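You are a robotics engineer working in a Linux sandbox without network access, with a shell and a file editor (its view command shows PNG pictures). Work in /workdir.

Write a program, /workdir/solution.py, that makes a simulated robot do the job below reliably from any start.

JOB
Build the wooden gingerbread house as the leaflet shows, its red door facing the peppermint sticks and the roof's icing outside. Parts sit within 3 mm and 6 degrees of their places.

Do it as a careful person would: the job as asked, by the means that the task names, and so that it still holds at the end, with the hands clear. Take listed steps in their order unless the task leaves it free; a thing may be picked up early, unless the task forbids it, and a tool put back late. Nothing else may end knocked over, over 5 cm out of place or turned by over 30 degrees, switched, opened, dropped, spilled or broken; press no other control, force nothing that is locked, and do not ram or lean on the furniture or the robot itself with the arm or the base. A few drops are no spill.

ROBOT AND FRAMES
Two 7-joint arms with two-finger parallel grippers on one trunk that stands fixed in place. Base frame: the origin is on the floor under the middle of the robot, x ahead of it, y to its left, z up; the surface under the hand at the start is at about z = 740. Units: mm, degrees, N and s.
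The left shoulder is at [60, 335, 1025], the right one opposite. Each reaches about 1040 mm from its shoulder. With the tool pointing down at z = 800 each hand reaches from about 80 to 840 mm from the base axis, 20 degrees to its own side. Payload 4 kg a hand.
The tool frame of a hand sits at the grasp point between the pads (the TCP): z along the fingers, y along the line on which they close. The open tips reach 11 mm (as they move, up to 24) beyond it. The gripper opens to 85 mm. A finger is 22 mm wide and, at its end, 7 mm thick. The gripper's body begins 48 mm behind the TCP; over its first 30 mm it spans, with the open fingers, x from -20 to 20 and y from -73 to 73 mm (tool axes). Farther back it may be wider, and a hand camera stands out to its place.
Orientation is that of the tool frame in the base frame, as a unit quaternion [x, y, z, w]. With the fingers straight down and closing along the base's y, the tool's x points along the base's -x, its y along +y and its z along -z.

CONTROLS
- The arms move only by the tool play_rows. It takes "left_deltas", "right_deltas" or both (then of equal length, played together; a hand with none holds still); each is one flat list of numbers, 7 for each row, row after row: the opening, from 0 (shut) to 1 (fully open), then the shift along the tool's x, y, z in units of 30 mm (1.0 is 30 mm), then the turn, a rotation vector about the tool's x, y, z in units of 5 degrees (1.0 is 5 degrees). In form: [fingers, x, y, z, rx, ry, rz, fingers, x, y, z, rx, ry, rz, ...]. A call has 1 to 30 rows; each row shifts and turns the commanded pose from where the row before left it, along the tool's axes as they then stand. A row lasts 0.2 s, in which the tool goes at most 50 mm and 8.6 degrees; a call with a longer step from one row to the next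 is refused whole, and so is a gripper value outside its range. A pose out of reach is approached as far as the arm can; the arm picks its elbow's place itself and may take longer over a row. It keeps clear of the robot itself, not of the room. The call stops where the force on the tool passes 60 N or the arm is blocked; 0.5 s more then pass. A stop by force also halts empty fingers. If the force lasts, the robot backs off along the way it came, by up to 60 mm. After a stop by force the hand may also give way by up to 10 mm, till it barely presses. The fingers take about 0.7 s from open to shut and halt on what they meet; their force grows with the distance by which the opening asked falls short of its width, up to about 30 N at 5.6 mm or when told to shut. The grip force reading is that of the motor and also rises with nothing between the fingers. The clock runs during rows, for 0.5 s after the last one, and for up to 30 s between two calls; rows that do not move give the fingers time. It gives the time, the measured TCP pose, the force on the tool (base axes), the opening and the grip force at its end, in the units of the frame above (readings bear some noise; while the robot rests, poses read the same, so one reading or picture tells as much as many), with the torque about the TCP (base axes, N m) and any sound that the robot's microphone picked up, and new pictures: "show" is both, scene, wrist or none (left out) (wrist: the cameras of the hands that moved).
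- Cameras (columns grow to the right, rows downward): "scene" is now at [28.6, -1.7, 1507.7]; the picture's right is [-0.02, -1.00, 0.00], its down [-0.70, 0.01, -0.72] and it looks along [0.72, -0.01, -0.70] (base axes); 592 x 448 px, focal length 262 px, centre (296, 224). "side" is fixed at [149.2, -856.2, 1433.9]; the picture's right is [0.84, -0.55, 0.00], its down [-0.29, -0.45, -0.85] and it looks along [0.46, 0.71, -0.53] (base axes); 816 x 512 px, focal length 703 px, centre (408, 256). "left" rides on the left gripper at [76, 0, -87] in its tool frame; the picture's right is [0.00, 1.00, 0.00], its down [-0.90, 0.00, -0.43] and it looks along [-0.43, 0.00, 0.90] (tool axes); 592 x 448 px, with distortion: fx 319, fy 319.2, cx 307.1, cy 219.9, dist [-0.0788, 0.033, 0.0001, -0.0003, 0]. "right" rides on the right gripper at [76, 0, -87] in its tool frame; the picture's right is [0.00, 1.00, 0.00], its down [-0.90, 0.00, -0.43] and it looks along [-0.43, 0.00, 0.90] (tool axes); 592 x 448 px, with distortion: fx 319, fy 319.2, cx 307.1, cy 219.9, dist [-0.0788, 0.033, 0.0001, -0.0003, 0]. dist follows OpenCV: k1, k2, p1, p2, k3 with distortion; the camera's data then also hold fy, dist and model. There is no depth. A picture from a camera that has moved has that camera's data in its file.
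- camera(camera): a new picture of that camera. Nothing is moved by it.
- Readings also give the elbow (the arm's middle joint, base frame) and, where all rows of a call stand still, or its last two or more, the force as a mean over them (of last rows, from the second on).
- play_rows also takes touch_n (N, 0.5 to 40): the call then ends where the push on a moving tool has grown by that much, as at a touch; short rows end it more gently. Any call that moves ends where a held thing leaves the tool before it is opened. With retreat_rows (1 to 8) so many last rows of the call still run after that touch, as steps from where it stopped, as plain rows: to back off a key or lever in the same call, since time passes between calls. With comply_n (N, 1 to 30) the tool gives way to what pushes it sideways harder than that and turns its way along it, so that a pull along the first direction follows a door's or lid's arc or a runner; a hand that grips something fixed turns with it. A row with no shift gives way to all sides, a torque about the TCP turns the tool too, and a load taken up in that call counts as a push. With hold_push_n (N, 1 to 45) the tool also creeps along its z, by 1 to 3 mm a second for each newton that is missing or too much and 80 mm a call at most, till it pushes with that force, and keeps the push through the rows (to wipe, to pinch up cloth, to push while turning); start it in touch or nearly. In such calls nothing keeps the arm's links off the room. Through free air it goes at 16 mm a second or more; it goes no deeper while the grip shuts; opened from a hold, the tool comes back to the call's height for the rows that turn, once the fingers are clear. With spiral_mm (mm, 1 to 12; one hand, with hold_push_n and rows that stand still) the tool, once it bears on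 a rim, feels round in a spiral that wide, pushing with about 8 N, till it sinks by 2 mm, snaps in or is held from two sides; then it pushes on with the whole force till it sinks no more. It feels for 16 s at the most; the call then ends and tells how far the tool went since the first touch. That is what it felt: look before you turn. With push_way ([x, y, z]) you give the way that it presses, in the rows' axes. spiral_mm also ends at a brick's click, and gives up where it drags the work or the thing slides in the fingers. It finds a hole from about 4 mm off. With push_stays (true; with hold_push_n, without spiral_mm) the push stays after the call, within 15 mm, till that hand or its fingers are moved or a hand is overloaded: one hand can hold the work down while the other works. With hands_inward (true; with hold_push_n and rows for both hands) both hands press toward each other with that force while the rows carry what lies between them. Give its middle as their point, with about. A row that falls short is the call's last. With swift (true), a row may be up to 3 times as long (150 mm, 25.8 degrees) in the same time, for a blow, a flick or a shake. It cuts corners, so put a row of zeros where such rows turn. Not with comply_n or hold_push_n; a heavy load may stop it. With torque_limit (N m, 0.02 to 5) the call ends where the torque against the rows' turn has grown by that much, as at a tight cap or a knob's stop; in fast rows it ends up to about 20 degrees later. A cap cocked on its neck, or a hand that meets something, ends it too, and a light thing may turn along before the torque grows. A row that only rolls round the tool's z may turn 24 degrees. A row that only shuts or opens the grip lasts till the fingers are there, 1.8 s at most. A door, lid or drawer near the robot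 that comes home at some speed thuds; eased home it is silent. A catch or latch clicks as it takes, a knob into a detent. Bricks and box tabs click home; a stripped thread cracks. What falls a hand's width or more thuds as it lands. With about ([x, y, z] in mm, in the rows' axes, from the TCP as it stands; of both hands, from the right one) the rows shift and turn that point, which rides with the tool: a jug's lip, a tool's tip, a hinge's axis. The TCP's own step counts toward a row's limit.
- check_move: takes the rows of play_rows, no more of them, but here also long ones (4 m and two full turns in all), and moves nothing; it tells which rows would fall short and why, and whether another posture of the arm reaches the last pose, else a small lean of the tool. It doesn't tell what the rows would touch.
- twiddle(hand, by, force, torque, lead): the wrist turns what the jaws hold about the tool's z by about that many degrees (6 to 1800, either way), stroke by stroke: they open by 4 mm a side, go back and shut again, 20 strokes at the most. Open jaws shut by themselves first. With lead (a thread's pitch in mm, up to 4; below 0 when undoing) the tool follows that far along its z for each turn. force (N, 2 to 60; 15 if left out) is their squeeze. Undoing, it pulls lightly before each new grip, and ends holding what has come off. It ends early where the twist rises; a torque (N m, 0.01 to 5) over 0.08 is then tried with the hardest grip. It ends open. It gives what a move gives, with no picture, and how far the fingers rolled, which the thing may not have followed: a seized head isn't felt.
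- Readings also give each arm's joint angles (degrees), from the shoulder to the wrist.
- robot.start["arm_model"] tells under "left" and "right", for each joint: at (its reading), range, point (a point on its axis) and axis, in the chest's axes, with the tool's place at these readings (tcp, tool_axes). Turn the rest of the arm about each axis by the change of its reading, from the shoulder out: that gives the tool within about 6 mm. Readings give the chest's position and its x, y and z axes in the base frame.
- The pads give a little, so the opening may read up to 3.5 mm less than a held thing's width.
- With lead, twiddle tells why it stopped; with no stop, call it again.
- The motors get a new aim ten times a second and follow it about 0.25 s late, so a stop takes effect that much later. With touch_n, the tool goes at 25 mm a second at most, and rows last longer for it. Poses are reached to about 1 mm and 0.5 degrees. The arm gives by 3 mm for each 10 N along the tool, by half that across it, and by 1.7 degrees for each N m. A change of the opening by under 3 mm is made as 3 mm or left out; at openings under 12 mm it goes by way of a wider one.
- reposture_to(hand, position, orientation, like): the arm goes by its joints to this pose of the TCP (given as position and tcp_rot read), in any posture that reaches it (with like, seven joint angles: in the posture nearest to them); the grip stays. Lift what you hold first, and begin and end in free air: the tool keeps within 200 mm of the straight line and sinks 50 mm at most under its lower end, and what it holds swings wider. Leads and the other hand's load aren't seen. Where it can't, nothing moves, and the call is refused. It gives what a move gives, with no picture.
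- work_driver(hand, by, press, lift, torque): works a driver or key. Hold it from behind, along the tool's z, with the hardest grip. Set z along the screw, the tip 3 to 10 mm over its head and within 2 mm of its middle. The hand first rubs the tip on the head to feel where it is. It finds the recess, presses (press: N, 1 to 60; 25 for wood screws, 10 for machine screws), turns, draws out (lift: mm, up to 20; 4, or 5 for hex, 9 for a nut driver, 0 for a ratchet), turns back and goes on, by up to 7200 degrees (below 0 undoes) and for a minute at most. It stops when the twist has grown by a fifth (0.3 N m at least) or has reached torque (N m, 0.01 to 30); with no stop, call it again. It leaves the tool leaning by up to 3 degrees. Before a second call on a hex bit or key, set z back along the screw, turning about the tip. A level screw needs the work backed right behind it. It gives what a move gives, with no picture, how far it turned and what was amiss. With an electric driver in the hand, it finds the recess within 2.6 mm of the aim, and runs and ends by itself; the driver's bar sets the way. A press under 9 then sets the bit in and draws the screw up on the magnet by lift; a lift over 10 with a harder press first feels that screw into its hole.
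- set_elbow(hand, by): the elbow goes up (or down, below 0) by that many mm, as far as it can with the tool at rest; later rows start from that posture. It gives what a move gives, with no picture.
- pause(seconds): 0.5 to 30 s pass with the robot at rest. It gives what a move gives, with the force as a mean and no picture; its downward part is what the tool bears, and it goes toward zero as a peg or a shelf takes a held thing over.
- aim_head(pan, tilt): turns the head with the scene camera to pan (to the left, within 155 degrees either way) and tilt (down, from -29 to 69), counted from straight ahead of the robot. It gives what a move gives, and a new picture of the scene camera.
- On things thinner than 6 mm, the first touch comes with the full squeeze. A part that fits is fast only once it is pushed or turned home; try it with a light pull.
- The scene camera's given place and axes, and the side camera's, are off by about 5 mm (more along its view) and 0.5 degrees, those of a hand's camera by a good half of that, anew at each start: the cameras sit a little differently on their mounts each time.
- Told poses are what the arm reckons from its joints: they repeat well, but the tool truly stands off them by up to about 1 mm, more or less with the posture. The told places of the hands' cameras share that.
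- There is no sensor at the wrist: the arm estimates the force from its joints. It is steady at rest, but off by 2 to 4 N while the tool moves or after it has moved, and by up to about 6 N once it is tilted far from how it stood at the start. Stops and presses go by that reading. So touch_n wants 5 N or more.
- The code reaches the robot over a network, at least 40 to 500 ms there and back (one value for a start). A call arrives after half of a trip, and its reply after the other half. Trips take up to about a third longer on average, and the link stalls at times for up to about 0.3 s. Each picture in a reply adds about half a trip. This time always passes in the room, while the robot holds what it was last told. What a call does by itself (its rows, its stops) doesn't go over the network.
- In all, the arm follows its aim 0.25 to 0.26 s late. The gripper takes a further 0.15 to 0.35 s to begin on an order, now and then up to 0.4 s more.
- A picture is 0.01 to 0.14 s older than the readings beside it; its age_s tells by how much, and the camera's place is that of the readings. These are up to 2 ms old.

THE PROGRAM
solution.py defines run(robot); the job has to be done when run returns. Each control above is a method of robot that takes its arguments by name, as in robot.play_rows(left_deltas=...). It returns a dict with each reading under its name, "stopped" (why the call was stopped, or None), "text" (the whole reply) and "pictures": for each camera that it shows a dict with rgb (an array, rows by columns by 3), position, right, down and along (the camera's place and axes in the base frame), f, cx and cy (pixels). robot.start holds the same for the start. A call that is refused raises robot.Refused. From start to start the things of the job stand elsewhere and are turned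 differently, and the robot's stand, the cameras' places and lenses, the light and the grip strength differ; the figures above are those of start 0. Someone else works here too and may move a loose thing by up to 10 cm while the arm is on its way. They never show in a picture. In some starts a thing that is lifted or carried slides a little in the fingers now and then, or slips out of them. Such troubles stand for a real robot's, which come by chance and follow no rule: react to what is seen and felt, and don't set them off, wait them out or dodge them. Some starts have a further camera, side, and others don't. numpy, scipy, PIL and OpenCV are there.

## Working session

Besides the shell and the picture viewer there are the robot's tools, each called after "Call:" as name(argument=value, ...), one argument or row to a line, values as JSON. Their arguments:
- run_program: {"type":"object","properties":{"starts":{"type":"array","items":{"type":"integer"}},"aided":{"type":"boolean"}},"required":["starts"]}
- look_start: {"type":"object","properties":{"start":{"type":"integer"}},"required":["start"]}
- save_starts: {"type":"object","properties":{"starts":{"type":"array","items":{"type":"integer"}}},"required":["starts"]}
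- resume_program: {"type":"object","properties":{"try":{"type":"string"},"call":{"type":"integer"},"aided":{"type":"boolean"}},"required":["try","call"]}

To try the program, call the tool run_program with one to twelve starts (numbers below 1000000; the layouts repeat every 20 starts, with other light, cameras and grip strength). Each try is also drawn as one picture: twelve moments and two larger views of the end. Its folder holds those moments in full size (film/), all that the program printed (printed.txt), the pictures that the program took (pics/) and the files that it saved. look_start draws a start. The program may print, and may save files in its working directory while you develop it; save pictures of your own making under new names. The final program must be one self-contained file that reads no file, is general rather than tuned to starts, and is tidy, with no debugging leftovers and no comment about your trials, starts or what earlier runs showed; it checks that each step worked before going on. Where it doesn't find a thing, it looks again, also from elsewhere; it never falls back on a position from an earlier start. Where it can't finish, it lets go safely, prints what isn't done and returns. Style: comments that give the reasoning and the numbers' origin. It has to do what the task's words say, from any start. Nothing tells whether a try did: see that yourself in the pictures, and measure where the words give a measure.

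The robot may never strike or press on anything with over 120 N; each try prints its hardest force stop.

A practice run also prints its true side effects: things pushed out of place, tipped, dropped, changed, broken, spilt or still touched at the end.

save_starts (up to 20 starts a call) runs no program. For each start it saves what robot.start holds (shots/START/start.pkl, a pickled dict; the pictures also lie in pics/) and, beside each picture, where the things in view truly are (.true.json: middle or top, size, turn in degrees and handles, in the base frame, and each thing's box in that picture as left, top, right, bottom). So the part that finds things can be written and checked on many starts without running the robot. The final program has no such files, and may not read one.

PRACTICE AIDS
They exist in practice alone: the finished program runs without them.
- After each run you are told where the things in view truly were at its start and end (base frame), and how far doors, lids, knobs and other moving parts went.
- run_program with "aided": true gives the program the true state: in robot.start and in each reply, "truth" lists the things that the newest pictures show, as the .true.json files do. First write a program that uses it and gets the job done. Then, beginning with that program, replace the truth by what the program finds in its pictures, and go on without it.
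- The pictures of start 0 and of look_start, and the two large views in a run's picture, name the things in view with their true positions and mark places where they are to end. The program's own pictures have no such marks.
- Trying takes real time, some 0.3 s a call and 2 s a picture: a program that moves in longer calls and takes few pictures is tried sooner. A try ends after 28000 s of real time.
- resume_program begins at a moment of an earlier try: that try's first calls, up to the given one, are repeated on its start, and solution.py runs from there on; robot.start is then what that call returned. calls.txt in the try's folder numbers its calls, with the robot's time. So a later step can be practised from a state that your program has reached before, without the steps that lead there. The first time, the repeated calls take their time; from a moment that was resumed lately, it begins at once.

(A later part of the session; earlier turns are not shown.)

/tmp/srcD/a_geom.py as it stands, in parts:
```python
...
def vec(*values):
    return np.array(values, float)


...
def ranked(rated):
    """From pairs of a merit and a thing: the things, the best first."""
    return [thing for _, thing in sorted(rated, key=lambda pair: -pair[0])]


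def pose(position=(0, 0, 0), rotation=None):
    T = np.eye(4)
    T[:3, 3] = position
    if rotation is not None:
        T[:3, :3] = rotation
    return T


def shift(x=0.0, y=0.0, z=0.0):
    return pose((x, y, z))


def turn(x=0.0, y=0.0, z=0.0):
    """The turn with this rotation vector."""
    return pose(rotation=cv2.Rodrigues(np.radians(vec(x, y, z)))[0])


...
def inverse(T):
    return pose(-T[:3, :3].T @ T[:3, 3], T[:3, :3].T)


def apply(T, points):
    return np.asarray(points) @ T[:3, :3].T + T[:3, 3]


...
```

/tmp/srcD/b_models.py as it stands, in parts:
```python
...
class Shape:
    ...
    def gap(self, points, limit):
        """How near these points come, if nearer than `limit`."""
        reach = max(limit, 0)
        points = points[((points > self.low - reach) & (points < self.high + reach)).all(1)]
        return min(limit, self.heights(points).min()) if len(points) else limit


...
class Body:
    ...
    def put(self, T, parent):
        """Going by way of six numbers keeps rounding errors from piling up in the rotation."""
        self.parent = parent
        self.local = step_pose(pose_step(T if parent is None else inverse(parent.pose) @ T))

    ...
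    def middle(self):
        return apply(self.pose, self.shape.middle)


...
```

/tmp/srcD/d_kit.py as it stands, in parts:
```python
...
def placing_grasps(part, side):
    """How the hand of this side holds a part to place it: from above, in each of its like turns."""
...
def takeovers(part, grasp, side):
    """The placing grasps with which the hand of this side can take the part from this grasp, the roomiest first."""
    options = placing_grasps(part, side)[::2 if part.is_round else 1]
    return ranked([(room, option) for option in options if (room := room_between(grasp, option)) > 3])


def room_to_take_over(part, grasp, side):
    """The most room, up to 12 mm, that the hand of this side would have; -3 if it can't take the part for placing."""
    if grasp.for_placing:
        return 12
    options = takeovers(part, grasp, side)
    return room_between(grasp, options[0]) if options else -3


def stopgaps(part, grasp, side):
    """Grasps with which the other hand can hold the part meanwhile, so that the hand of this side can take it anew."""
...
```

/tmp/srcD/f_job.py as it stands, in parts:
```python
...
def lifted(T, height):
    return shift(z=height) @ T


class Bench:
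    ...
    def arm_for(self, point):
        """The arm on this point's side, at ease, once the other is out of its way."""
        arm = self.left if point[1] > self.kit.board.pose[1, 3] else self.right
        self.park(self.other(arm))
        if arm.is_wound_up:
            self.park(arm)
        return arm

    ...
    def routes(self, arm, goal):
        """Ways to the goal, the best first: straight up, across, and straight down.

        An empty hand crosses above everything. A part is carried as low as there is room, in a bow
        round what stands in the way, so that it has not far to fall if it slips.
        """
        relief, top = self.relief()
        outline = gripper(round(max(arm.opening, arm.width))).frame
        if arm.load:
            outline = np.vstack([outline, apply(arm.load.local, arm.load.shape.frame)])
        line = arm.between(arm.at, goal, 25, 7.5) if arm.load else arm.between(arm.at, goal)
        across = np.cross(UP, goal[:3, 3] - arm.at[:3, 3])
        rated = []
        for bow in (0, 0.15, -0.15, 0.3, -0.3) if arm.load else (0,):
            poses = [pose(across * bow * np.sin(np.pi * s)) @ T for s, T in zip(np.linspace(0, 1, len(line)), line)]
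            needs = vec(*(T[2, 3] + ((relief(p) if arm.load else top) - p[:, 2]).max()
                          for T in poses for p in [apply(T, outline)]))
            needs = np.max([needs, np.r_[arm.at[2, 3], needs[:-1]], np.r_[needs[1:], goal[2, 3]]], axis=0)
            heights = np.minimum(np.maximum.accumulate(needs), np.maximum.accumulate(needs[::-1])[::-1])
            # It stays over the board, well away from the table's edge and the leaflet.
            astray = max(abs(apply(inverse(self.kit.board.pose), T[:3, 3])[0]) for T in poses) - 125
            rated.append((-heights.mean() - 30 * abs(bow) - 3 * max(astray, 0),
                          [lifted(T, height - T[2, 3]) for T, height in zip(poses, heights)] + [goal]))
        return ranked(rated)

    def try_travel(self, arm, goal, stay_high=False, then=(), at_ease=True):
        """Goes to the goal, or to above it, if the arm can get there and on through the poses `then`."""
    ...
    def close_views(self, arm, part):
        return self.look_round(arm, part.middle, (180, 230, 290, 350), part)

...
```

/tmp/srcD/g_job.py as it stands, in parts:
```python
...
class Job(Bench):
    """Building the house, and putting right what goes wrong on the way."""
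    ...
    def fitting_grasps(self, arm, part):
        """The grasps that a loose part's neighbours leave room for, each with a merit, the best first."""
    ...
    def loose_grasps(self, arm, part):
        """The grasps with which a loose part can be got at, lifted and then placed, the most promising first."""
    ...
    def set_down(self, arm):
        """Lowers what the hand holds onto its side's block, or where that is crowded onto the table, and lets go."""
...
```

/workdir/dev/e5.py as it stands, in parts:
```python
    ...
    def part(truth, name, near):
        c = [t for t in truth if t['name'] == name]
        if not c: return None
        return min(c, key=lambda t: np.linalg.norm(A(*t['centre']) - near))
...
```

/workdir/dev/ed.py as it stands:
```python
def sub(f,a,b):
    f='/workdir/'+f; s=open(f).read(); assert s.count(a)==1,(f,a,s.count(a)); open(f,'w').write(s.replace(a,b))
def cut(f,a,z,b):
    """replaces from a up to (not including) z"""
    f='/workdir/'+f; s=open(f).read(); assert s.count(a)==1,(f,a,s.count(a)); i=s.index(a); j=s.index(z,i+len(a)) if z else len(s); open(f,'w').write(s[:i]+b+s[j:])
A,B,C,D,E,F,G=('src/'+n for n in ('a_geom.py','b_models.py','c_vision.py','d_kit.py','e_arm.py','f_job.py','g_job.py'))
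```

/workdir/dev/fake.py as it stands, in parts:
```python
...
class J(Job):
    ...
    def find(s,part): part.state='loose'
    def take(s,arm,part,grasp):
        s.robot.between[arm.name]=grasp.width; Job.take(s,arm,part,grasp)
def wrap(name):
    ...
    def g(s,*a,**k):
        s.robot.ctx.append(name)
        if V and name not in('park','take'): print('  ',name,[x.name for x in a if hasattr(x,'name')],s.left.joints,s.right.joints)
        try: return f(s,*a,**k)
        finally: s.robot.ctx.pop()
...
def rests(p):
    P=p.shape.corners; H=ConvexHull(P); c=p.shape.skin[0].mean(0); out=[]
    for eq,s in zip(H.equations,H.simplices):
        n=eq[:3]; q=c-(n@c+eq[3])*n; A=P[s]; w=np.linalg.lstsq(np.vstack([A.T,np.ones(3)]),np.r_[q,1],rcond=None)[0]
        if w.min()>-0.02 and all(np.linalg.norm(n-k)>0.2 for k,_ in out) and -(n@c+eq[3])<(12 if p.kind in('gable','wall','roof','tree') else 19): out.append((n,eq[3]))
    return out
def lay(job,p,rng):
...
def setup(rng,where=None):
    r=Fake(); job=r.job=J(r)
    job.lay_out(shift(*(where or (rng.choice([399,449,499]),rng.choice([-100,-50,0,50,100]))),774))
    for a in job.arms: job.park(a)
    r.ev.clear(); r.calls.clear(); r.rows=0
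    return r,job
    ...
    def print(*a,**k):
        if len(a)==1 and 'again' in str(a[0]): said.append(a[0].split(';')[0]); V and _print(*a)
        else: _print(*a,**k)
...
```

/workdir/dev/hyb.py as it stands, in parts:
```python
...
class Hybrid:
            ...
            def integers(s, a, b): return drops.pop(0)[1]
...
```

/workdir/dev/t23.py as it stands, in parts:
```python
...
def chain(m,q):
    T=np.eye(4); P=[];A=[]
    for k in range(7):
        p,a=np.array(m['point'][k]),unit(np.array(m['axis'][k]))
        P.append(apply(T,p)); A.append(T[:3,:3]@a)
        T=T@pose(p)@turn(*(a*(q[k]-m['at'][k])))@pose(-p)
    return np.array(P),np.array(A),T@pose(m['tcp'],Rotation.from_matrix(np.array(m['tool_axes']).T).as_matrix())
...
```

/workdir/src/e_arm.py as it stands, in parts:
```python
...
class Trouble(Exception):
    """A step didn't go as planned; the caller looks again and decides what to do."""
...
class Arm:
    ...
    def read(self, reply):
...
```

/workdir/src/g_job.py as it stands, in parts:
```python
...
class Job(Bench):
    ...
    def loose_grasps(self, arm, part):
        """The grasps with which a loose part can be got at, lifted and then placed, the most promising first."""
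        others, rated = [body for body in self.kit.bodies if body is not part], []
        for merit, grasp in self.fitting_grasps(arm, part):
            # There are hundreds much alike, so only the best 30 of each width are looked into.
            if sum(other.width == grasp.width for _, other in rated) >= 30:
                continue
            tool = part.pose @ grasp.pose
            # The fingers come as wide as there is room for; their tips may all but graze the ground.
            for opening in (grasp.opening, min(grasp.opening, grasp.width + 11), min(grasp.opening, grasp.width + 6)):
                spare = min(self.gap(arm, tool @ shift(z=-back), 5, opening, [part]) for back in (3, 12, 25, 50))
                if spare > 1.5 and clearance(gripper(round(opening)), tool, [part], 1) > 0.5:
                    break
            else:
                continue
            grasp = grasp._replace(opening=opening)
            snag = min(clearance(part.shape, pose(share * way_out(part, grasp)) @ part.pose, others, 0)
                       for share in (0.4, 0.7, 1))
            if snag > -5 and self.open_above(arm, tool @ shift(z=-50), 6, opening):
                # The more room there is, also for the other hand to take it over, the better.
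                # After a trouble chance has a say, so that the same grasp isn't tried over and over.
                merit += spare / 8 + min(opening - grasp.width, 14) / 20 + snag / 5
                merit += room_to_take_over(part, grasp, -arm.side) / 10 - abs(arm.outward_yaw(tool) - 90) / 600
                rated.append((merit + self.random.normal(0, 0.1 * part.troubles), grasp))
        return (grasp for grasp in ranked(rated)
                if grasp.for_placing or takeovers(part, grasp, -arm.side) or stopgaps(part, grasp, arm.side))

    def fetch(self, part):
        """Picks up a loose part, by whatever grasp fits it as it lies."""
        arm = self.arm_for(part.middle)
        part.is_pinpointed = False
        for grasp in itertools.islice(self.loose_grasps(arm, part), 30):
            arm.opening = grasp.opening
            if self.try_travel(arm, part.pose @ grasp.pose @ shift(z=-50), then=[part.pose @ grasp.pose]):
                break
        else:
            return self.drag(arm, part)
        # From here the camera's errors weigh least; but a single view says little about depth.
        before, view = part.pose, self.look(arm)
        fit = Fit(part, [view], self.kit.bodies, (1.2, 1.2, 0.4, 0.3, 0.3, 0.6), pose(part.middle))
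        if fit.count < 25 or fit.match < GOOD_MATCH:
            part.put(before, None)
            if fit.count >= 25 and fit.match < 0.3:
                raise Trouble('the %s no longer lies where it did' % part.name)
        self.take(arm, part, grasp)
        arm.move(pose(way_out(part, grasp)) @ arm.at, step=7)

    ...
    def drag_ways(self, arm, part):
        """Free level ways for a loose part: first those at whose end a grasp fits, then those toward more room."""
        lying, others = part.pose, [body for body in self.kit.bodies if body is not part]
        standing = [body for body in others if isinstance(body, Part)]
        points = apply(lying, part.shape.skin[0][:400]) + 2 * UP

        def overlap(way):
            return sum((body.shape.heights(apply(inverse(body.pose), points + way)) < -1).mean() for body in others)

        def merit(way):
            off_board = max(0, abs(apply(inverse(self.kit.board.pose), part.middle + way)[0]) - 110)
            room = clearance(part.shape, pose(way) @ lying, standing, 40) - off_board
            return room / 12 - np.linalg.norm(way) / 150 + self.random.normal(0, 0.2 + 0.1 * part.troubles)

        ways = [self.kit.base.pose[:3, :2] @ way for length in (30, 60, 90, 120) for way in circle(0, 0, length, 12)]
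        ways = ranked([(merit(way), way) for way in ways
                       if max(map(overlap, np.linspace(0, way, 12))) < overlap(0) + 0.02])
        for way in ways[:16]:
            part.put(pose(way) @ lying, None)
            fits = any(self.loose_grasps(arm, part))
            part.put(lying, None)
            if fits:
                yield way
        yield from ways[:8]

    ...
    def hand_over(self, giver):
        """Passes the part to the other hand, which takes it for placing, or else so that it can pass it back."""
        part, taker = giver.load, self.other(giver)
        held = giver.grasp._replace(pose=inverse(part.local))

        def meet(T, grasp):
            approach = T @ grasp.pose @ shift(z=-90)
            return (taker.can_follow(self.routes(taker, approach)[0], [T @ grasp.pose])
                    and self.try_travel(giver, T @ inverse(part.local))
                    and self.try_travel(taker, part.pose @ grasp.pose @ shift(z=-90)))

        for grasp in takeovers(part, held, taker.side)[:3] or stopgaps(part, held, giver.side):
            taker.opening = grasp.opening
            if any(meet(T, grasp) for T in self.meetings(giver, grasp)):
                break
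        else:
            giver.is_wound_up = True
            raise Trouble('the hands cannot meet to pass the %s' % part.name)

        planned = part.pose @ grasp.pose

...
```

```bash
cd /workdir; pkill -f 'fake.py /tmp/srcC'; pkill -f 'fake.py /tmp/srcD'; cat >> dev/fake.py <<'E'
E
python - <<'E'
s=open('/workdir/dev/fake.py').read()
s=s.replace("if V and name not in('park','take'): print('  ',name,[x.name for x in a if hasattr(x,'name')],s.left.joints,s.right.joints)","if V and name not in('park','take'): print('  ',name,[x.name for x in a if hasattr(x,'name')],s.left.joints,s.right.joints,[(x.middle-s.kit.base.pose[:3,3],(x.pose[:3,2]*10).round()) for x in a if isinstance(x,Part) and name=='fetch'],'%.0fs'%time.process_time())")
open('/workdir/dev/fake.py','w').write(s)
E
(for s in 107 65; do V=1 TO=280 python -u dev/fake.py /tmp/srcD $s $((s+1)) 2>&1 | grep -v 'not at ease\|inspect\|close_v' | cut -c1-230; done > /tmp/o1.txt &);  for s in 181 197; do V=1 TO=280 python -u dev/fake.py /tmp/srcD $s $((s+1)) 2>&1 | grep -v 'not at ease\|inspect\|close_v' | cut -c1-230; done; cat /tmp/o1.txt
```

```text
   fetch ['yellow gumdrop'] [ -8.  52. -22.  69.  14.  82. -13.] [-23.  34. -54.  80.  27.  80.  59.] [(array([ 21., 254.,   9.]), array([ 8., -1.,  5.]))] 1s
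   drag ['left', 'yellow gumdrop'] [ -8.  52. -22.  69.  14.  82. -13.] [-23.  34. -54.  80.  27.  80.  59.] [] 22s
the yellow gumdrop had to be moved clear; trying again
   fetch ['yellow gumdrop'] [-29.  34. -53. 124.  72.  33. 104.] [-23.  34. -54.  80.  27.  80.  59.] [(array([ 21., 227.,   9.]), array([ 8., -1.,  5.]))] 27s
   drag ['left', 'yellow gumdrop'] [-29.  34. -53. 124.  72.  33. 104.] [-23.  34. -54.  80.  27.  80.  59.] [] 46s
the yellow gumdrop had to be moved clear; trying again
   fetch ['yellow gumdrop'] [-23.  29. -47. 127.  70.  28. 101.] [-23.  34. -54.  80.  27.  80.  59.] [(array([ -3., 214.,   9.]), array([ 8., -1.,  5.]))] 71s
   drag ['left', 'yellow gumdrop'] [-23.  29. -47. 127.  70.  28. 101.] [-23.  34. -54.  80.  27.  80.  59.] [] 91s
the yellow gumdrop had to be moved clear; trying again
   fetch ['yellow gumdrop'] [-15.  20. -29. 136.  65.  15. 107.] [-23.  34. -54.  80.  27.  80.  59.] [(array([-49., 241.,   9.]), array([ 8., -1.,  5.]))] 95s
   drag ['left', 'yellow gumdrop'] [-15.  20. -29. 136.  65.  15. 107.] [-23.  34. -54.  80.  27.  80.  59.] [] 113s
the yellow gumdrop had to be moved clear; trying again
   fetch ['yellow gumdrop'] [ -8.  19. -27. 138.  67.  15. 100.] [-23.  34. -54.  80.  27.  80.  59.] [(array([-63., 218.,   9.]), array([ 8., -1.,  5.]))] 117s
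   drag ['left', 'yellow gumdrop'] [ -8.  19. -27. 138.  67.  15. 100.] [-23.  34. -54.  80.  27.  80.  59.] [] 134s
the yellow gumdrop had to be moved clear; trying again
   fetch ['yellow gumdrop'] [ -6.  20. -32. 136.  69.  20.  92.] [-23.  34. -54.  80.  27.  80.  59.] [(array([-63., 191.,   9.]), array([ 8., -1.,  5.]))] 139s
   drag ['left', 'yellow gumdrop'] [ -6.  20. -32. 136.  69.  20.  92.] [-23.  34. -54.  80.  27.  80.  59.] [] 157s
the yellow gumdrop had to be moved clear; trying again
   fetch ['yellow gumdrop'] [-11.  22. -34. 133.  67.  20.  99.] [-23.  34. -54.  80.  27.  80.  59.] [(array([-39., 204.,   9.]), array([ 8., -1.,  5.]))] 162s
   drag ['left', 'yellow gumdrop'] [-11.  22. -34. 133.  67.  20.  99.] [-23.  34. -54.  80.  27.  80.  59.] [] 180s
the yellow gumdrop had to be moved clear; trying again
   fetch ['yellow gumdrop'] [ -9.  24. -30. 129.  61.  20. 107.] [-23.  34. -54.  80.  27.  80.  59.] [(array([-12., 204.,   9.]), array([ 8., -1.,  5.]))] 184s
   drag ['left', 'yellow gumdrop'] [ -9.  24. -30. 129.  61.  20. 107.] [-23.  34. -54.  80.  27.  80.  59.] [] 203s
the yellow gumdrop had to be moved clear; trying again
   fetch ['yellow gumdrop'] [-14.  16. -42. 132.  51.  25. 110.] [-23.  34. -54.  80.  27.  80.  59.] [(array([-26., 181.,   9.]), array([ 8., -1.,  5.]))] 245s
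   drag ['left', 'yellow gumdrop'] [-14.  16. -42. 132.  51.  25. 110.] [-23.  34. -54.  80.  27.  80.  59.] [] 265s
the yellow gumdrop had to be moved clear; trying again
   fetch ['yellow gumdrop'] [-17.  26. -35. 127.  62.  21. 111.] [-23.  34. -54.  80.  27.  80.  59.] [(array([  1., 227.,   9.]), array([ 8., -1.,  5.]))] 269s
181 [499.  50.] yellow gumdrop FAIL TIMEOUT {} rows 1488 {'check': 67, 'play': 96} {'the yellow gumdrop had to be moved clear': 9} 278s
   fetch ['red gumdrop'] [-41.  34. -55.  80.  28.  80.  76.] [ -4.  37. -27. 113.  11.  53. -29.] [(array([-182., -325.,  -23.]), array([-5., -6.,  5.]))] 1s
   drag ['right', 'red gumdrop'] [-41.  34. -55.  80.  28.  80.  76.] [ -4.  37. -27. 113.  11.  53. -29.] [] 20s
the red gumdrop had to be moved clear; trying again
   fetch ['red gumdrop'] [-40.  33. -52.  80.  26.  79.  78.] [ -1.  38. -27. 109.  10.  55. -31.] [(array([-169., -301.,  -23.]), array([-5., -6.,  5.]))] 25s
   drag ['right', 'red gumdrop'] [-40.  33. -52.  80.  26.  79.  78.] [ -1.  38. -27. 109.  10.  55. -31.] [] 47s
the red gumdrop had to be moved clear; trying again
   fetch ['red gumdrop'] [-40.  33. -52.  80.  26.  79.  78.] [-15.  56. -81. 125.  65.  65.  78.] [(array([-169., -247.,  -23.]), array([-5., -6.,  5.]))] 52s
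   drag ['right', 'red gumdrop'] [-40.  33. -52.  80.  26.  79.  78.] [-15.  56. -81. 125.  65.  65.  78.] [] 74s
the red gumdrop had to be moved clear; trying again
   fetch ['red gumdrop'] [-40.  33. -52.  80.  26.  79.  78.] [ 10.  63. -86. 135.  85.  85.  36.] [(array([-169., -193.,  -23.]), array([-5., -6.,  5.]))] 78s
   drag ['right', 'red gumdrop'] [-40.  33. -52.  80.  26.  79.  78.] [ 10.  63. -86. 135.  85.  85.  36.] [] 100s
the red gumdrop had to be moved clear; trying again
   fetch ['red gumdrop'] [-40.  33. -52.  80.  26.  79.  78.] [ 20.  77. -94. 123.  89. 102.  38.] [(array([-169., -112.,  -23.]), array([-5., -6.,  5.]))] 105s
   drag ['right', 'red gumdrop'] [-40.  33. -52.  80.  26.  79.  78.] [ 20.  77. -94. 123.  89. 102.  38.] [] 127s
the red gumdrop had to be moved clear; trying again
   fetch ['red gumdrop'] [-40.  33. -52.  80.  26.  79.  78.] [ -50.   58. -101.  130.   54.   58. -168.] [(array([-169., -193.,  -23.]), array([-5., -6.,  5.]))] 132s
   drag ['right', 'red gumdrop'] [-40.  33. -52.  80.  26.  79.  78.] [ -50.   58. -101.  130.   54.   58. -168.] [] 155s
the red gumdrop had to be moved clear; trying again
   fetch ['red gumdrop'] [-40.  33. -52.  80.  26.  79.  78.] [ -58.   71. -119.  125.   52.   81. -166.] [(array([-169., -220.,  -23.]), array([-5., -6.,  5.]))] 161s
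   drag ['right', 'red gumdrop'] [-40.  33. -52.  80.  26.  79.  78.] [ -58.   71. -119.  125.   52.   81. -166.] [] 183s
the red gumdrop had to be moved clear; trying again
   fetch ['red gumdrop'] [-40.  33. -52.  80.  26.  79.  78.] [   8.   85. -104.  108.   81.  101. -118.] [(array([-169., -112.,  -23.]), array([-5., -6.,  5.]))] 191s
   drag ['right', 'red gumdrop'] [-40.  33. -52.  80.  26.  79.  78.] [   8.   85. -104.  108.   81.  101. -118.] [] 213s
the red gumdrop had to be moved clear; trying again
   fetch ['red gumdrop'] [-40.  33. -52.  80.  26.  79.  78.] [   6.   88. -108.  112.   81.  106. -119.] [(array([-169., -139.,  -23.]), array([-5., -6.,  5.]))] 220s
   drag ['right', 'red gumdrop'] [-40.  33. -52.  80.  26.  79.  78.] [   6.   88. -108.  112.   81.  106. -119.] [] 242s
the red gumdrop had to be moved clear; trying again
the right hand finds nowhere to look from; trying again
   fetch ['red gumdrop'] [-40.  33. -52.  80.  26.  79.  78.] [ 22.  53. -70. 123.  80.  70.  42.] [(array([-169., -112.,  -23.]), array([-5., -6.,  5.]))] 266s
197 [499. 100.] red gumdrop FAIL TIMEOUT {} rows 1703 {'check': 65, 'play': 106, 'reposture': 1} {'the red gumdrop had to be moved clear': 9, 'the right hand finds nowhere to look from': 1} 279s
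   fetch ['yellow gumdrop'] [-50.  20. -60.  99.  18.  71.  76.] [  6.  44. -24.  54.  16.  85. -25.] [(array([ 156., -220.,   -9.]), array([-8.,  3.,  5.]))] 1s
   drag ['right', 'yellow gumdrop'] [-50.  20. -60.  99.  18.  71.  76.] [  6.  44. -24.  54.  16.  85. -25.] [] 30s
the yellow gumdrop had to be moved clear; trying again
   fetch ['yellow gumdrop'] [-50.  20. -60.  99.  18.  71.  76.] [  2.  58. -57.  76.  49.  71. 119.] [(array([ 156., -112.,   -9.]), array([-8.,  3.,  5.]))] 145s
   drag ['right', 'yellow gumdrop'] [-50.  20. -60.  99.  18.  71.  76.] [  2.  58. -57.  76.  49.  71. 119.] [] 164s
the yellow gumdrop had to be moved clear; trying again
   fetch ['yellow gumdrop'] [-50.  20. -60.  99.  18.  71.  76.] [  5.  45. -56.  78.  37.  76. 118.] [(array([143., -88.,  -9.]), array([-8.,  3.,  5.]))] 272s
107 [399.  50.] yellow gumdrop FAIL TIMEOUT {} rows 403 {'check': 18, 'play': 26} {'the yellow gumdrop had to be moved clear': 2} 278s
   fetch ['right stick'] [-25.  23. -59.  96.  20.  73.  51.] [-164.  -29. -151.  133.  -14.   43.   24.] [(array([-175., -235.,  -28.]), array([ 4., -9.,  0.]))] 2s
   drag ['right', 'right stick'] [-25.  23. -59.  96.  20.  73.  51.] [-57.  21. -60.  98.  19.  72.  82.] [] 73s
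the right stick had to be moved clear; trying again
   fetch ['right stick'] [-25.  23. -59.  96.  20.  73.  51.] [ 17. -29.   2. 139.   1.  70. 165.] [(array([-175., -208.,  -28.]), array([ 4., -9.,  0.]))] 80s
   drag ['right', 'right stick'] [-25.  23. -59.  96.  20.  73.  51.] [-57.  21. -60.  98.  19.  72.  82.] [] 137s
the right stick had to be moved clear; trying again
   fetch ['right stick'] [-25.  23. -59.  96.  20.  73.  51.] [ 16. -27.  -6. 138.  -3.  69. 160.] [(array([-175., -181.,  -28.]), array([ 4., -9.,  0.]))] 144s
   drag ['right', 'right stick'] [-25.  23. -59.  96.  20.  73.  51.] [-57.  21. -60.  98.  19.  72.  82.] [] 206s
the right stick had to be moved clear; trying again
   fetch ['right stick'] [-25.  23. -59.  96.  20.  73.  51.] [ 19. -29.   3. 139.   1.  70. 163.] [(array([-175., -208.,  -28.]), array([ 4., -9.,  0.]))] 214s
   hand_over ['right'] [-25.  23. -59.  96.  20.  73.  51.] [-27.  58. -66. 125.  44.  71. 130.] [] 267s
   hand_over ['left'] [  2.  56. -55.  89. -34.  18. 160.] [-47.  16. -44.  99.  12.  70.  90.] [] 269s
   insert ['right', 'right stick'] [ -8.  16. -34.  97.   9.  70.  62.] [-27.  38. -55. 132. -85.  26.  70.] [] 269s
65 [ 399. -100.] right stick ok {'shoulder': 4} rows 1013 {'check': 42, 'play': 84, 'reposture': 5, 'elbow': 1} {'the right stick had to be moved clear': 3} 270s
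```

```bash
cd /workdir; cat > dev/t62.py <<'E'
import sys
seeds=list(map(int,sys.argv[1:])); sys.argv=['x','/workdir/src']; __name__='x'
exec(open('/workdir/dev/fake.py').read())
np.set_printoptions(precision=1)
for seed in seeds:
    rng=np.random.default_rng(seed); r,job=setup(rng); k=rng.integers(14); kit=job.kit; p=kit.parts[k]
    for o in kit.parts[:k]: o.parent,o.local,o.state=kit.base,o.place,'placed'
    p.state='lost'; lay(job,p,rng); p.troubles=1
    arm=job.arm_for(p.middle); t=time.process_time()
    print(seed,p.name,arm.name,p.middle-kit.base.pose[:3,3],p.pose[:3,2],'low',apply(p.pose,p.shape.corners)[:,2].min())
    fg=job.fitting_grasps(arm,p); print(len(fg),collections.Counter(g.width for m,g in fg),'%.0fs'%(time.process_time()-t))
    for w in set(g.width for m,g in fg):
        gs=[g for m,g in fg if g.width==w]
        print('  width',w,'room to take over',collections.Counter(round(room_to_take_over(p,g,-arm.side)) for g in gs[:30]),'later',collections.Counter(round(room_to_take_over(p,g,-arm.side)) for g in gs[30:90]))
    lg=list(job.loose_grasps(arm,p)); print(len(lg),[(g.width,g.opening) for g in lg[:5]],'%.0fs'%(time.process_time()-t))
E
python dev/t62.py 181 107 197 13 12
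```

```text
181 yellow gumdrop left [ 20.8 254.4   9.5] [ 0.8 -0.1  0.5] low 772.0
174 Counter({21.5: 172, 21: 2}) 1s
  width 21.5 room to take over Counter({-3: 30}) later Counter({-3: 60})
  width 21 room to take over Counter({12: 2}) later Counter()
2 [(21, 36), (21, 36)] 24s
107 yellow gumdrop right [ 156.4 -219.6   -8.5] [-0.8  0.3  0.5] low 754.0
64 Counter({21.5: 64}) 1s
  width 21.5 room to take over Counter({-3: 30}) later Counter({-3: 34})
0 [] 30s
197 red gumdrop right [-182.3 -324.7  -22.5] [-0.5 -0.6  0.5] low 740.0
166 Counter({21.5: 164, 21: 2}) 1s
  width 21.5 room to take over Counter({-3: 30}) later Counter({-3: 60})
  width 21 room to take over Counter({12: 2}) later Counter()
2 [(21, 36), (21, 36)] 24s
13 red gumdrop left [-189.1  270.9  -17.4] [ 0.3  0.4 -0.9] low 740.0
444 Counter({21.5: 252, 8: 192}) 2s
  width 8 room to take over Counter({7: 14, 8: 8, 9: 8}) later Counter({6: 28, 9: 12, 7: 12, 8: 8})
  width 21.5 room to take over Counter({-3: 30}) later Counter({-3: 60})
30 [(8, 26), (8, 26), (8, 26), (8, 26), (8, 26)] 41s
12 green gumdrop right [-127.2  -99.1   -9.4] [-0.6  0.8 -0. ] low 754.0
158 Counter({21.5: 110, 32: 34, 8: 14}) 2s
  width 32 room to take over Counter({-3: 30}) later Counter({-3: 4})
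  width 8 room to take over Counter({7: 6, 5: 4, 9: 2, 8: 2}) later Counter()
  width 21.5 room to take over Counter({-3: 30}) later Counter({-3: 60})
2 [(21.5, 39.5), (21.5, 39.5)] 39s
```

```bash
cd /workdir; cat > dev/t63.py <<'E'
import sys
sys.argv=['x','/workdir/src']; __name__='x'
exec(open('/workdir/dev/fake.py').read())
np.set_printoptions(precision=1)
rng=np.random.default_rng(0)
for where in ((399,-100),(399,100),(449,0),(499,-100),(499,100)):
  for side in (1,-1):
    line=''
    for yaw in range(0,360,30):
        r,job=setup(rng,where); kit=job.kit; p=kit.parts[13]
        for o in kit.parts[:13]: o.parent,o.local,o.state=kit.base,o.place,'placed'
        n,d=[(n,d) for n,d in rests(p) if -0.6<n[2]<-0.4][0]
        T=pose(rotation=Rotation.align_vectors([[0,0,-1]],[n])[0].as_matrix()); a=np.degrees(np.arctan2(T[1,2],T[0,2])); T=turn(z=yaw-a)@T
        xy=apply(kit.board.pose,(0,side*250,0))[:2]; p.put(pose(vec(*(xy-apply(T,p.shape.middle)[:2]),772-d))@T,None); p.state='loose'
        arm=job.arm_for(p.middle); job.close_views(arm,p); ok='.'
        for m,g in job.fitting_grasps(arm,p):
            if g.for_placing:
                arm.opening=g.opening
                if job.try_travel(arm,p.pose@g.pose@shift(z=-50),then=[p.pose@g.pose]): ok='+'; break
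                ok='-'
        line+=' %d%s'%(yaw,ok)
    print(where,side,line,flush=True)
E
python dev/t63.py
```

```text
(399, -100) 1  0- 30+ 60+ 90+ 120- 150- 180- 210+ 240+ 270+ 300- 330-
(399, -100) -1  0. 30- 60+ 90+ 120+ 150- 180- 210- 240+ 270+ 300+ 330-
(399, 100) 1  0- 30- 60+ 90+ 120+ 150- 180- 210- 240- 270+ 300+ 330-
(399, 100) -1  0. 30- 60- 90+ 120+ 150+ 180- 210- 240- 270+ 300+ 330+
(449, 0) 1  0- 30- 60+ 90+ 120+ 150- 180- 210- 240+ 270+ 300+ 330-
(449, 0) -1  0. 30- 60+ 90+ 120+ 150+ 180- 210- 240- 270+ 300+ 330+
(499, -100) 1  0- 30- 60+ 90+ 120+ 150- 180+ 210+ 240+ 270+ 300- 330-
(499, -100) -1  0. 30- 60+ 90+ 120+ 150- 180- 210- 240+ 270+ 300+ 330-
(499, 100) 1  0- 30- 60+ 90+ 120+ 150- 180- 210- 240+ 270+ 300+ 330-
(499, 100) -1  0. 30- 60- 90+ 120+ 150+ 180+ 210- 240- 270+ 300+ 330-
```

```bash
cd /workdir; python - <<'E'
exec(open('/workdir/dev/ed.py').read())
s=open('/workdir/'+D).read()
s+='''

def useful(part, grasps, side):
    """Those of this side's grasps from which the part can be placed, at once or after passing between the hands."""
    return (grasp for grasp in grasps
            if grasp.for_placing or takeovers(part, grasp, -side) or stopgaps(part, grasp, side))
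'''
open('/workdir/'+D,'w').write(s)
sub(G,'can be got at, lifted and then placed, the most promising first.','can be got at and lifted, the most promising first.')
sub(G,'''        return (grasp for grasp in ranked(rated)
                if grasp.for_placing or takeovers(part, grasp, -arm.side) or stopgaps(part, grasp, arm.side))
''','''        return ranked(rated)
''')
sub(G,'''        for grasp in itertools.islice(self.loose_grasps(arm, part), 30):
''','''        grasps = self.loose_grasps(arm, part)
        # Failing a useful grasp, any will do to lay it down where there is room; every third time it is dragged instead.
        makeshifts = grasps[:15] if part.troubles % 3 else []
        for grasp in itertools.chain(itertools.islice(useful(part, grasps, arm.side), 30), makeshifts):
''')
sub(G,'fits = any(self.loose_grasps(arm, part))','fits = any(useful(part, self.loose_grasps(arm, part), arm.side))')
sub(G,'''        held = giver.grasp._replace(pose=inverse(part.local))

        def meet(''','''        held = giver.grasp._replace(pose=inverse(part.local))
        grasps = takeovers(part, held, taker.side)[:3] or stopgaps(part, held, giver.side)
        if not grasps:
            self.set_down(giver)
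            raise Trouble('the %s had to be laid down another way round' % part.name)

        def meet(''')
sub(G,'''        for grasp in takeovers(part, held, taker.side)[:3] or stopgaps(part, held, giver.side):
''','''        for grasp in grasps:
''')
s=open('/workdir/dev/fake.py').read()
s=s.replace("    def take(s,arm,part,grasp):","""    def set_down(s,arm):
        p=arm.load; Job.set_down(s,arm)
        down=-p.pose[2,:3]; n,d=max(rests(p),key=lambda r:r[0]@down)
        T=p.pose@pose(rotation=Rotation.align_vectors([down],[n])[0].as_matrix()); m=apply(T,p.shape.middle)
        T=pose(p.middle-m)@T; low=apply(T,p.shape.corners)[:,2].min()
        y=abs(p.middle[1]-s.kit.base.pose[1,3]); p.put(lifted(T,(772 if y<330 else 740)-low),None)
    def take(s,arm,part,grasp):""")
open('/workdir/dev/fake.py','w').write(s)
E
awk 'length>120' src/*.py; rm -rf /tmp/srcE; cp -r src /tmp/srcE
(for s in 107 65 1 4 9 25; do V=1 TO=200 python -u dev/fake.py /tmp/srcE $s $((s+1)) 2>&1 | grep -v 'not at ease\|inspect\|close_v' | cut -c1-200; done > /tmp/o1.txt &);  for s in 181 197 118 35; do V=1 TO=200 python -u dev/fake.py /tmp/srcE $s $((s+1)) 2>&1 | grep -v 'not at ease\|inspect\|close_v' | cut -c1-200; done; sleep 60; cat /tmp/o1.txt
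```

```text
        # Failing a useful grasp, any will do to lay it down where there is room; every third time it is dragged instead.
   fetch ['yellow gumdrop'] [ -8.  52. -22.  69.  14.  82. -13.] [-23.  34. -54.  80.  27.  80.  59.] [(array([ 21., 254.,   9.]), array([ 8., -1.,  5.]))] 1s
   hand_over ['left'] [-12.  37. -22. 104.  21.  39. -15.] [-23.  34. -54.  80.  27.  80.  59.] [] 21s
   set_down ['left'] [-12.  37. -22. 104.  21.  39. -15.] [-23.  34. -54.  80.  27.  80.  59.] [] 21s
the yellow gumdrop had to be laid down another way round; trying again
   fetch ['yellow gumdrop'] [-36.  35. -57. 126.  74.  34. 104.] [-23.  34. -54.  80.  27.  80.  59.] [(array([ 10., 250.,   9.]), array([-0., -8.,  5.]))] 22s
   hand_over ['left'] [-24.  43. -41. 103.  33.  47.  57.] [-23.  34. -54.  80.  27.  80.  59.] [] 42s
   set_down ['left'] [-24.  43. -41. 103.  33.  47.  57.] [-23.  34. -54.  80.  27.  80.  59.] [] 42s
the yellow gumdrop had to be laid down another way round; trying again
   fetch ['yellow gumdrop'] [-31.  31. -49. 126.  70.  28. 108.] [-23.  34. -54.  80.  27.  80.  59.] [(array([ 10., 250.,   9.]), array([-0., -8.,  5.]))] 43s
   drag ['left', 'yellow gumdrop'] [-31.  31. -49. 126.  70.  28. 108.] [-23.  34. -54.  80.  27.  80.  59.] [] 62s
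the yellow gumdrop had to be moved clear; trying again
   fetch ['yellow gumdrop'] [-31.  28. -42. 126.  63.  22. 118.] [-23.  34. -54.  80.  27.  80.  59.] [(array([ 10., 277.,   9.]), array([-0., -8.,  5.]))] 66s
   insert ['left', 'yellow gumdrop'] [  34.   51.    4.   90.   37.   70. -148.] [-23.  34. -54.  80.  27.  80.  59.] [] 69s
181 [499.  50.] yellow gumdrop ok {} rows 731 {'check': 32, 'play': 66} {'the yellow gumdrop had to be laid down another way round': 2, 'the yellow gumdrop had to be moved clear': 1} 70s
   fetch ['red gumdrop'] [-41.  34. -55.  80.  28.  80.  76.] [ -4.  37. -27. 113.  11.  53. -29.] [(array([-182., -325.,  -23.]), array([-5., -6.,  5.]))] 1s
   hand_over ['right'] [-41.  34. -55.  80.  28.  80.  76.] [  3.  31. -28. 133.  36.  26. -11.] [] 19s
   set_down ['right'] [-41.  34. -55.  80.  28.  80.  76.] [  3.  31. -28. 133.  36.  26. -11.] [] 20s
the red gumdrop had to be laid down another way round; trying again
   fetch ['red gumdrop'] [-41.  34. -55.  80.  28.  80.  76.] [-15.  50. -72. 118.  81.  60.  82.] [(array([  10., -250.,    9.]), array([-0., -8.,  5.]))] 21s
   insert ['right', 'red gumdrop'] [-41.  34. -55.  80.  28.  80.  76.] [-52.  75. -74. 103.  36.  43.  70.] [] 24s
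197 [499. 100.] red gumdrop ok {} rows 398 {'check': 17, 'play': 38} {'the red gumdrop had to be laid down another way round': 1} 24s
   fetch ['right stick'] [-49.  28. -58.  90.  24.  76.  78.] [  11.   42.  -13.   77.  -12.   56. -105.] [(array([135., -41., -14.]), array([-6., -8.,  0.]))] 1s
   drag ['right', 'right stick'] [-49.  28. -58.  90.  24.  76.  78.] [  11.   42.  -13.   77.  -12.   56. -105.] [] 14s
the right stick had to be moved clear; trying again
the right hand fell short of its aim; trying again
   fetch ['right stick'] [-49.  28. -58.  90.  24.  76.  78.] [  11.   44.  -20.   74.   -5.   56. -112.] [(array([135., -14., -14.]), array([-6., -8.,  0.]))] 23s
   drag ['right', 'right stick'] [-49.  28. -58.  90.  24.  76.  78.] [  11.   44.  -20.   74.   -5.   56. -112.] [] 32s
the right stick had to be moved clear; trying again
the right hand finds nowhere to look from; trying again
   fetch ['right stick'] [-11.  41. -21.  80.  -7.  59. -92.] [-23.  31. -62.  88.  28.  78.  48.] [(array([148.,   9., -14.]), array([-6., -8.,  0.]))] 102s
   hand_over ['left'] [-10.  68. -62.  61.  41.  78.  90.] [-23.  31. -62.  88.  28.  78.  48.] [] 105s
   insert ['right', 'right stick'] [-43.  25. -47.  90.  18.  74.  83.] [ 10.  49. -56.  99.  27.  14.  35.] [] 106s
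118 [449. 100.] right stick ok {'short': 2, 'limit': 2} rows 610 {'check': 28, 'play': 59, 'reposture': 2, 'elbow': 2} {'the right stick had to be moved clear': 2, 'the right hand fell short of its ai
   fetch ['red gumdrop'] [-34.  21. -60.  99.  19.  72.  60.] [ -7.  32. -21. 103.  15.  47. -21.] [(array([  95., -223.,    9.]), array([ 6., -6.,  5.]))] 1s
   hand_over ['right'] [-34.  21. -60.  99.  19.  72.  60.] [-21.  43. -46. 107.  45.  48.  85.] [] 19s
   set_down ['right'] [-34.  21. -60.  99.  19.  72.  60.] [-21.  43. -46. 107.  45.  48.  85.] [] 19s
the red gumdrop had to be laid down another way round; trying again
   fetch ['red gumdrop'] [-34.  21. -60.  99.  19.  72.  60.] [-35.  34. -56. 119.  39.  48. 135.] [(array([  10., -250.,    9.]), array([ 0., -8.,  5.]))] 20s
   insert ['right', 'red gumdrop'] [-34.  21. -60.  99.  19.  72.  60.] [-63.  54. -44. 108.  -6.  51. 118.] [] 23s
35 [399. -50.] red gumdrop ok {} rows 403 {'check': 17, 'play': 38} {'the red gumdrop had to be laid down another way round': 1} 23s
   fetch ['yellow gumdrop'] [-50.  20. -60.  99.  18.  71.  76.] [  6.  44. -24.  54.  16.  85. -25.] [(array([ 156., -220.,   -9.]), array([-8.,  3.,  5.]))] 1s
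   hand_over ['right'] [-50.  20. -60.  99.  18.  71.  76.] [ -7.  48. -51.  99.  59.  54.  91.] [] 27s
   set_down ['right'] [-50.  20. -60.  99.  18.  71.  76.] [ -7.  48. -51.  99.  59.  54.  91.] [] 28s
the yellow gumdrop had to be laid down another way round; trying again
   fetch ['yellow gumdrop'] [-50.  20. -60.  99.  18.  71.  76.] [-14.  28. -59. 137.  78.  37.  73.] [(array([  10., -250.,    9.]), array([-0.,  8.,  5.]))] 29s
   hand_over ['right'] [-50.  20. -60.  99.  18.  71.  76.] [-34.  36. -52. 121.  18.  33.  64.] [] 48s
   set_down ['right'] [-50.  20. -60.  99.  18.  71.  76.] [-34.  36. -52. 121.  18.  33.  64.] [] 49s
the yellow gumdrop had to be laid down another way round; trying again
   fetch ['yellow gumdrop'] [-50.  20. -60.  99.  18.  71.  76.] [ -3.  22. -42. 137.  74.  27.  77.] [(array([  10., -250.,    9.]), array([-0., 10., -0.]))] 49s
   hand_over ['right'] [-50.  20. -60.  99.  18.  71.  76.] [ -5.  34. -34. 118.  33.  40.  38.] [] 55s
   insert ['left', 'yellow gumdrop'] [-12.  32. -54. 124. -70.  18. -45.] [-40.  27. -74.  98.  27.  75.  51.] [] 56s
107 [399.  50.] yellow gumdrop ok {} rows 656 {'check': 29, 'play': 66} {'the yellow gumdrop had to be laid down another way round': 2} 56s
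   fetch ['right stick'] [-25.  23. -59.  96.  20.  73.  51.] [-164.  -29. -151.  133.  -14.   43.   24.] [(array([-175., -235.,  -28.]), array([ 4., -9.,  0.]))] 2s
   drag ['right', 'right stick'] [-25.  23. -59.  96.  20.  73.  51.] [-57.  21. -60.  98.  19.  72.  82.] [] 73s
the right stick had to be moved clear; trying again
   fetch ['right stick'] [-25.  23. -59.  96.  20.  73.  51.] [ 17. -29.   2. 139.   1.  70. 165.] [(array([-175., -208.,  -28.]), array([ 4., -9.,  0.]))] 80s
   drag ['right', 'right stick'] [-25.  23. -59.  96.  20.  73.  51.] [-57.  21. -60.  98.  19.  72.  82.] [] 138s
the right stick had to be moved clear; trying again
   fetch ['right stick'] [-25.  23. -59.  96.  20.  73.  51.] [ 16. -27.  -6. 138.  -3.  69. 160.] [(array([-175., -181.,  -28.]), array([ 4., -9.,  0.]))] 145s
65 [ 399. -100.] right stick FAIL TIMEOUT {'shoulder': 3} rows 410 {'check': 19, 'play': 28, 'reposture': 3} {'the right stick had to be moved clear': 2} 199s
   fetch ['right tree'] [-36.  27. -58.  91.  23.  75.  65.] [  8.  50. -24.  75.  21.  59. -36.] [(array([ 142., -124.,  -17.]), array([ 6.,  8., -0.]))] 1s
   drag ['right', 'right tree'] [-36.  27. -58.  91.  23.  75.  65.] [  8.  50. -24.  75.  21.  59. -36.] [] 1s
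the right tree had to be moved clear; trying again
   fetch ['right tree'] [-36.  27. -58.  91.  23.  75.  65.] [ -1.  61. -54.  70.  48.  72. 128.] [(array([ 156., -101.,  -17.]), array([6., 8., 0.]))] 4s
   hand_over ['right'] [-36.  27. -58.  91.  23.  75.  65.] [  6.  51. -28.  81.  26.  54.  12.] [] 5s
   insert ['left', 'right tree'] [  0.  41. -50. 111. -27.  14.  -9.] [-40.  32. -69.  91.  31.  78.  58.] [] 6s
1 [449.   0.] right tree ok {} rows 432 {'check': 20, 'play': 42} {'the right tree had to be moved clear': 1} 6s
```

```bash
cd /workdir; pkill -f fake.py; sleep 1; pkill -f fake.py; sleep 1; pkill -f fake.py; sleep 1; pkill -f fake.py; V=1 TO=50 python -u dev/fake.py /tmp/srcE 181 182 2>&1 | cut -c1-200 | head -24;  V=1 TO=35 python -u dev/fake.py /tmp/srcE 107 108 2>&1 | cut -c1-200 | tail -12
```

```text
   close_views ['left', 'yellow gumdrop'] [-36.  33. -55.  81.  27.  79.  70.] [-23.  34. -54.  80.  27.  80.  59.] [] 1s
   fetch ['yellow gumdrop'] [ -8.  52. -22.  69.  14.  82. -13.] [-23.  34. -54.  80.  27.  80.  59.] [(array([ 21., 254.,   9.]), array([ 8., -1.,  5.]))] 1s
        not at ease left fetch now [ -8.  52. -22.  69.  14.  82. -13.] exc 32 j2 45.0 j6 82.0 gap 164 goal [539. 302. 801.] -4
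        not at ease left fetch now [ -8.  52. -22.  69.  14.  82. -13.] exc 29 j2 45.0 j6 82.0 gap 197 goal [539. 303. 800.] -17
        not at ease left fetch now [ -8.  52. -22.  69.  14.  82. -13.] exc 32 j2 45.0 j6 82.0 gap 164 goal [539. 302. 801.] -4
        not at ease left fetch now [ -8.  52. -22.  69.  14.  82. -13.] exc 29 j2 45.0 j6 82.0 gap 197 goal [539. 303. 800.] -17
   hand_over ['left'] [-12.  37. -22. 104.  21.  39. -15.] [-23.  34. -54.  80.  27.  80.  59.] [] 19s
   set_down ['left'] [-12.  37. -22. 104.  21.  39. -15.] [-23.  34. -54.  80.  27.  80.  59.] [] 20s
the yellow gumdrop had to be laid down another way round; trying again
   inspect [] [-24.  44. -45. 102.  40.  50.  51.] [-23.  34. -54.  80.  27.  80.  59.] [] 20s
        not at ease left inspect now [ 17.  43. -47.  61.  30.  87.  33.] exc 2 j2 43.0 j6 87.0 gap 392 goal [583.  50. 941.] 180
   close_views ['left', 'yellow gumdrop'] [ 17.  39. -26.  70.  17.  75. -42.] [-23.  34. -54.  80.  27.  80.  59.] [] 20s
   fetch ['yellow gumdrop'] [-36.  35. -57. 126.  74.  34. 104.] [-23.  34. -54.  80.  27.  80.  59.] [(array([ 10., 250.,   9.]), array([-0., -8.,  5.]))] 21s
   hand_over ['left'] [-24.  43. -41. 103.  33.  47.  57.] [-23.  34. -54.  80.  27.  80.  59.] [] 39s
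   set_down ['left'] [-24.  43. -41. 103.  33.  47.  57.] [-23.  34. -54.  80.  27.  80.  59.] [] 39s
the yellow gumdrop had to be laid down another way round; trying again
   inspect [] [-20.  43. -39. 103.  35.  47.  54.] [-23.  34. -54.  80.  27.  80.  59.] [] 40s
        not at ease left inspect now [ 19.  42. -43.  61.  27.  86.  35.] exc 2 j2 42.0 j6 86.0 gap 394 goal [583.  50. 941.] 180
   close_views ['left', 'yellow gumdrop'] [ 19.  38. -21.  70.  14.  74. -40.] [-23.  34. -54.  80.  27.  80.  59.] [] 40s
   fetch ['yellow gumdrop'] [-31.  31. -49. 126.  70.  28. 108.] [-23.  34. -54.  80.  27.  80.  59.] [(array([ 10., 250.,   9.]), array([-0., -8.,  5.]))] 40s
181 [499.  50.] yellow gumdrop FAIL TIMEOUT {} rows 418 {'check': 20, 'play': 38} {'the yellow gumdrop had to be laid down another way round': 2} 50s
   close_views ['right', 'yellow gumdrop'] [-50.  20. -60.  99.  18.  71.  76.] [-34.  21. -60.  99.  19.  72.  60.] [] 1s
   fetch ['yellow gumdrop'] [-50.  20. -60.  99.  18.  71.  76.] [  6.  44. -24.  54.  16.  85. -25.] [(array([ 156., -220.,   -9.]), array([-8.,  3.,  5.]))] 1s
   hand_over ['right'] [-50.  20. -60.  99.  18.  71.  76.] [ -7.  48. -51.  99.  59.  54.  91.] [] 24s
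   set_down ['right'] [-50.  20. -60.  99.  18.  71.  76.] [ -7.  48. -51.  99.  59.  54.  91.] [] 25s
the yellow gumdrop had to be laid down another way round; trying again
   inspect [] [-50.  20. -60.  99.  18.  71.  76.] [-10.  36. -43. 117.  37.  41.  34.] [] 25s
   close_views ['right', 'yellow gumdrop'] [-50.  20. -60.  99.  18.  71.  76.] [ 27.  56. -28.  43.   9.  98. -46.] [] 25s
   fetch ['yellow gumdrop'] [-50.  20. -60.  99.  18.  71.  76.] [-14.  28. -59. 137.  78.  37.  73.] [(array([  10., -250.,    9.]), array([-0.,  8.,  5.]))] 26s
107 [399.  50.] yellow gumdrop FAIL TIMEOUT {} rows 272 {'check': 12, 'play': 21} {'the yellow gumdrop had to be laid down another way round': 1} 35s
```

```bash
cd /workdir; cat > dev/t64.py <<'E'
import sys
sys.argv=['x','/workdir/src']; __name__='x'
exec(open('/workdir/dev/fake.py').read())
np.set_printoptions(precision=1)
rng=np.random.default_rng(0)
r,job=setup(rng,(449,0)); kit=job.kit; p=kit.parts[13]
for o in kit.parts[:13]: o.parent,o.local,o.state=kit.base,o.place,'placed'
R=[(n,d) for n,d in rests(p)]; print(sorted(set((round(float(np.degrees(np.arccos(-n[2])))),round(float(-d),1)) for n,d in R)))
n,d=[(n,d) for n,d in R if -0.6<n[2]<-0.4][0]
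T=pose(rotation=Rotation.align_vectors([[0,0,-1]],[n])[0].as_matrix()); a=np.degrees(np.arctan2(T[1,2],T[0,2])); T=turn(z=90-a)@T
xy=apply(kit.board.pose,(0,250,0))[:2]; T=pose(vec(*(xy-apply(T,p.shape.middle)[:2]),772-d))@T
T=T@turn(z=np.degrees(np.arctan2(T[2,1],T[2,0]))); arm=job.left; p.state='loose'
for dz,tilt,spin in ((0,0,0),(0,0,4),(0,0,7.5),(-0.7,0,0),(0,3,0),(0,-3,0),(0,6,0)):
    p.put(lifted(T,dz)@pose(p.shape.middle)@turn(y=tilt)@turn(z=spin)@pose(-p.shape.middle),None); out=[]
    for g in placing_grasps(p,1):
        tool=p.pose@g.pose; lean=np.degrees(np.arccos(-tool[2,2]))
        if lean<55:
            room=job.gap(arm,tool,5,g.width,[p])
            if room>-1: out.append('lean %.0f room %.1f spare %.1f'%(lean,room,min(job.gap(arm,tool@shift(z=-b),5,g.width+6,[p]) for b in(3,12))))
    print(dz,tilt,spin,out,[g.for_placing for g in job.loose_grasps(arm,p)[:4]])
E
python dev/t64.py; grep -n "def gumdrop" -A14 src/b_models.py
```

```text
[(0, 11.5), (57, 9.0), (92, 10.8), (151, 20.5), (180, 20.5)]
0 0 0 ['lean 45 room 0.4 spare 2.1', 'lean 45 room 3.8 spare 5.0', 'lean 45 room 0.4 spare 2.1'] [True, False, False, False]
0 0 4 ['lean 45 room 1.2 spare 3.1', 'lean 45 room 2.8 spare 5.0', 'lean 46 room -0.3 spare 1.2'] [True, True, False, False]
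0 0 7.5 ['lean 46 room -0.9 spare 0.4', 'lean 45 room 2.0 spare 4.0', 'lean 45 room 2.0 spare 4.0', 'lean 46 room -0.9 spare 0.4'] [True, True, False, False]
-0.7 0 0 ['lean 45 room -0.3 spare 1.4', 'lean 45 room 3.1 spare 5.0', 'lean 45 room -0.3 spare 1.4'] [True, False, False, False]
0 3 0 ['lean 42 room 1.1 spare 2.9', 'lean 42 room 4.3 spare 5.0', 'lean 42 room 1.1 spare 2.9'] [True, True, True, False]
0 -3 0 ['lean 48 room -0.2 spare 1.4', 'lean 48 room 3.3 spare 5.0', 'lean 48 room -0.2 spare 1.4'] [True, False, False, False]
0 6 0 ['lean 41 room -0.5 spare 0.8', 'lean 39 room 1.7 spare 3.7', 'lean 39 room 4.8 spare 5.0', 'lean 39 room 1.7 spare 3.7', 'lean 41 room -0.5 spare 0.8'] [True, True, True, False]
254:def gumdrop(colour):
255-    return Shape([turned('oak', (3, -11.5), (4, -10.5), (4, 0)),
256-                  turned(colour, (11, 0), (10.4, 14), (9, 18.6), (5.5, 20.5))], spacing=1)
257-
258-
259-def slot(x, y, length_x, length_y):
260-    return rectangle(x - length_x / 2, x + length_x / 2, y - length_y / 2, y + length_y / 2)
261-
262-
263-def snow_base():
264-    """Each hole is 0.8 mm wider than what goes into it."""
265-    holes = [slot(75, 0, 6.8, 60.8), slot(-15, 0, 6.8, 60.8), circle(-80, 0, 4.4)]
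266-    for side in (1, -1):
267-        holes += [slot(30, 50 * side, 44.8, 6.8), slot(-22, 98 * side, 6.8, 16.8),
268-                  circle(-47, 32 * side, 6.4), circle(-76, 80 * side, 4.4)]
```

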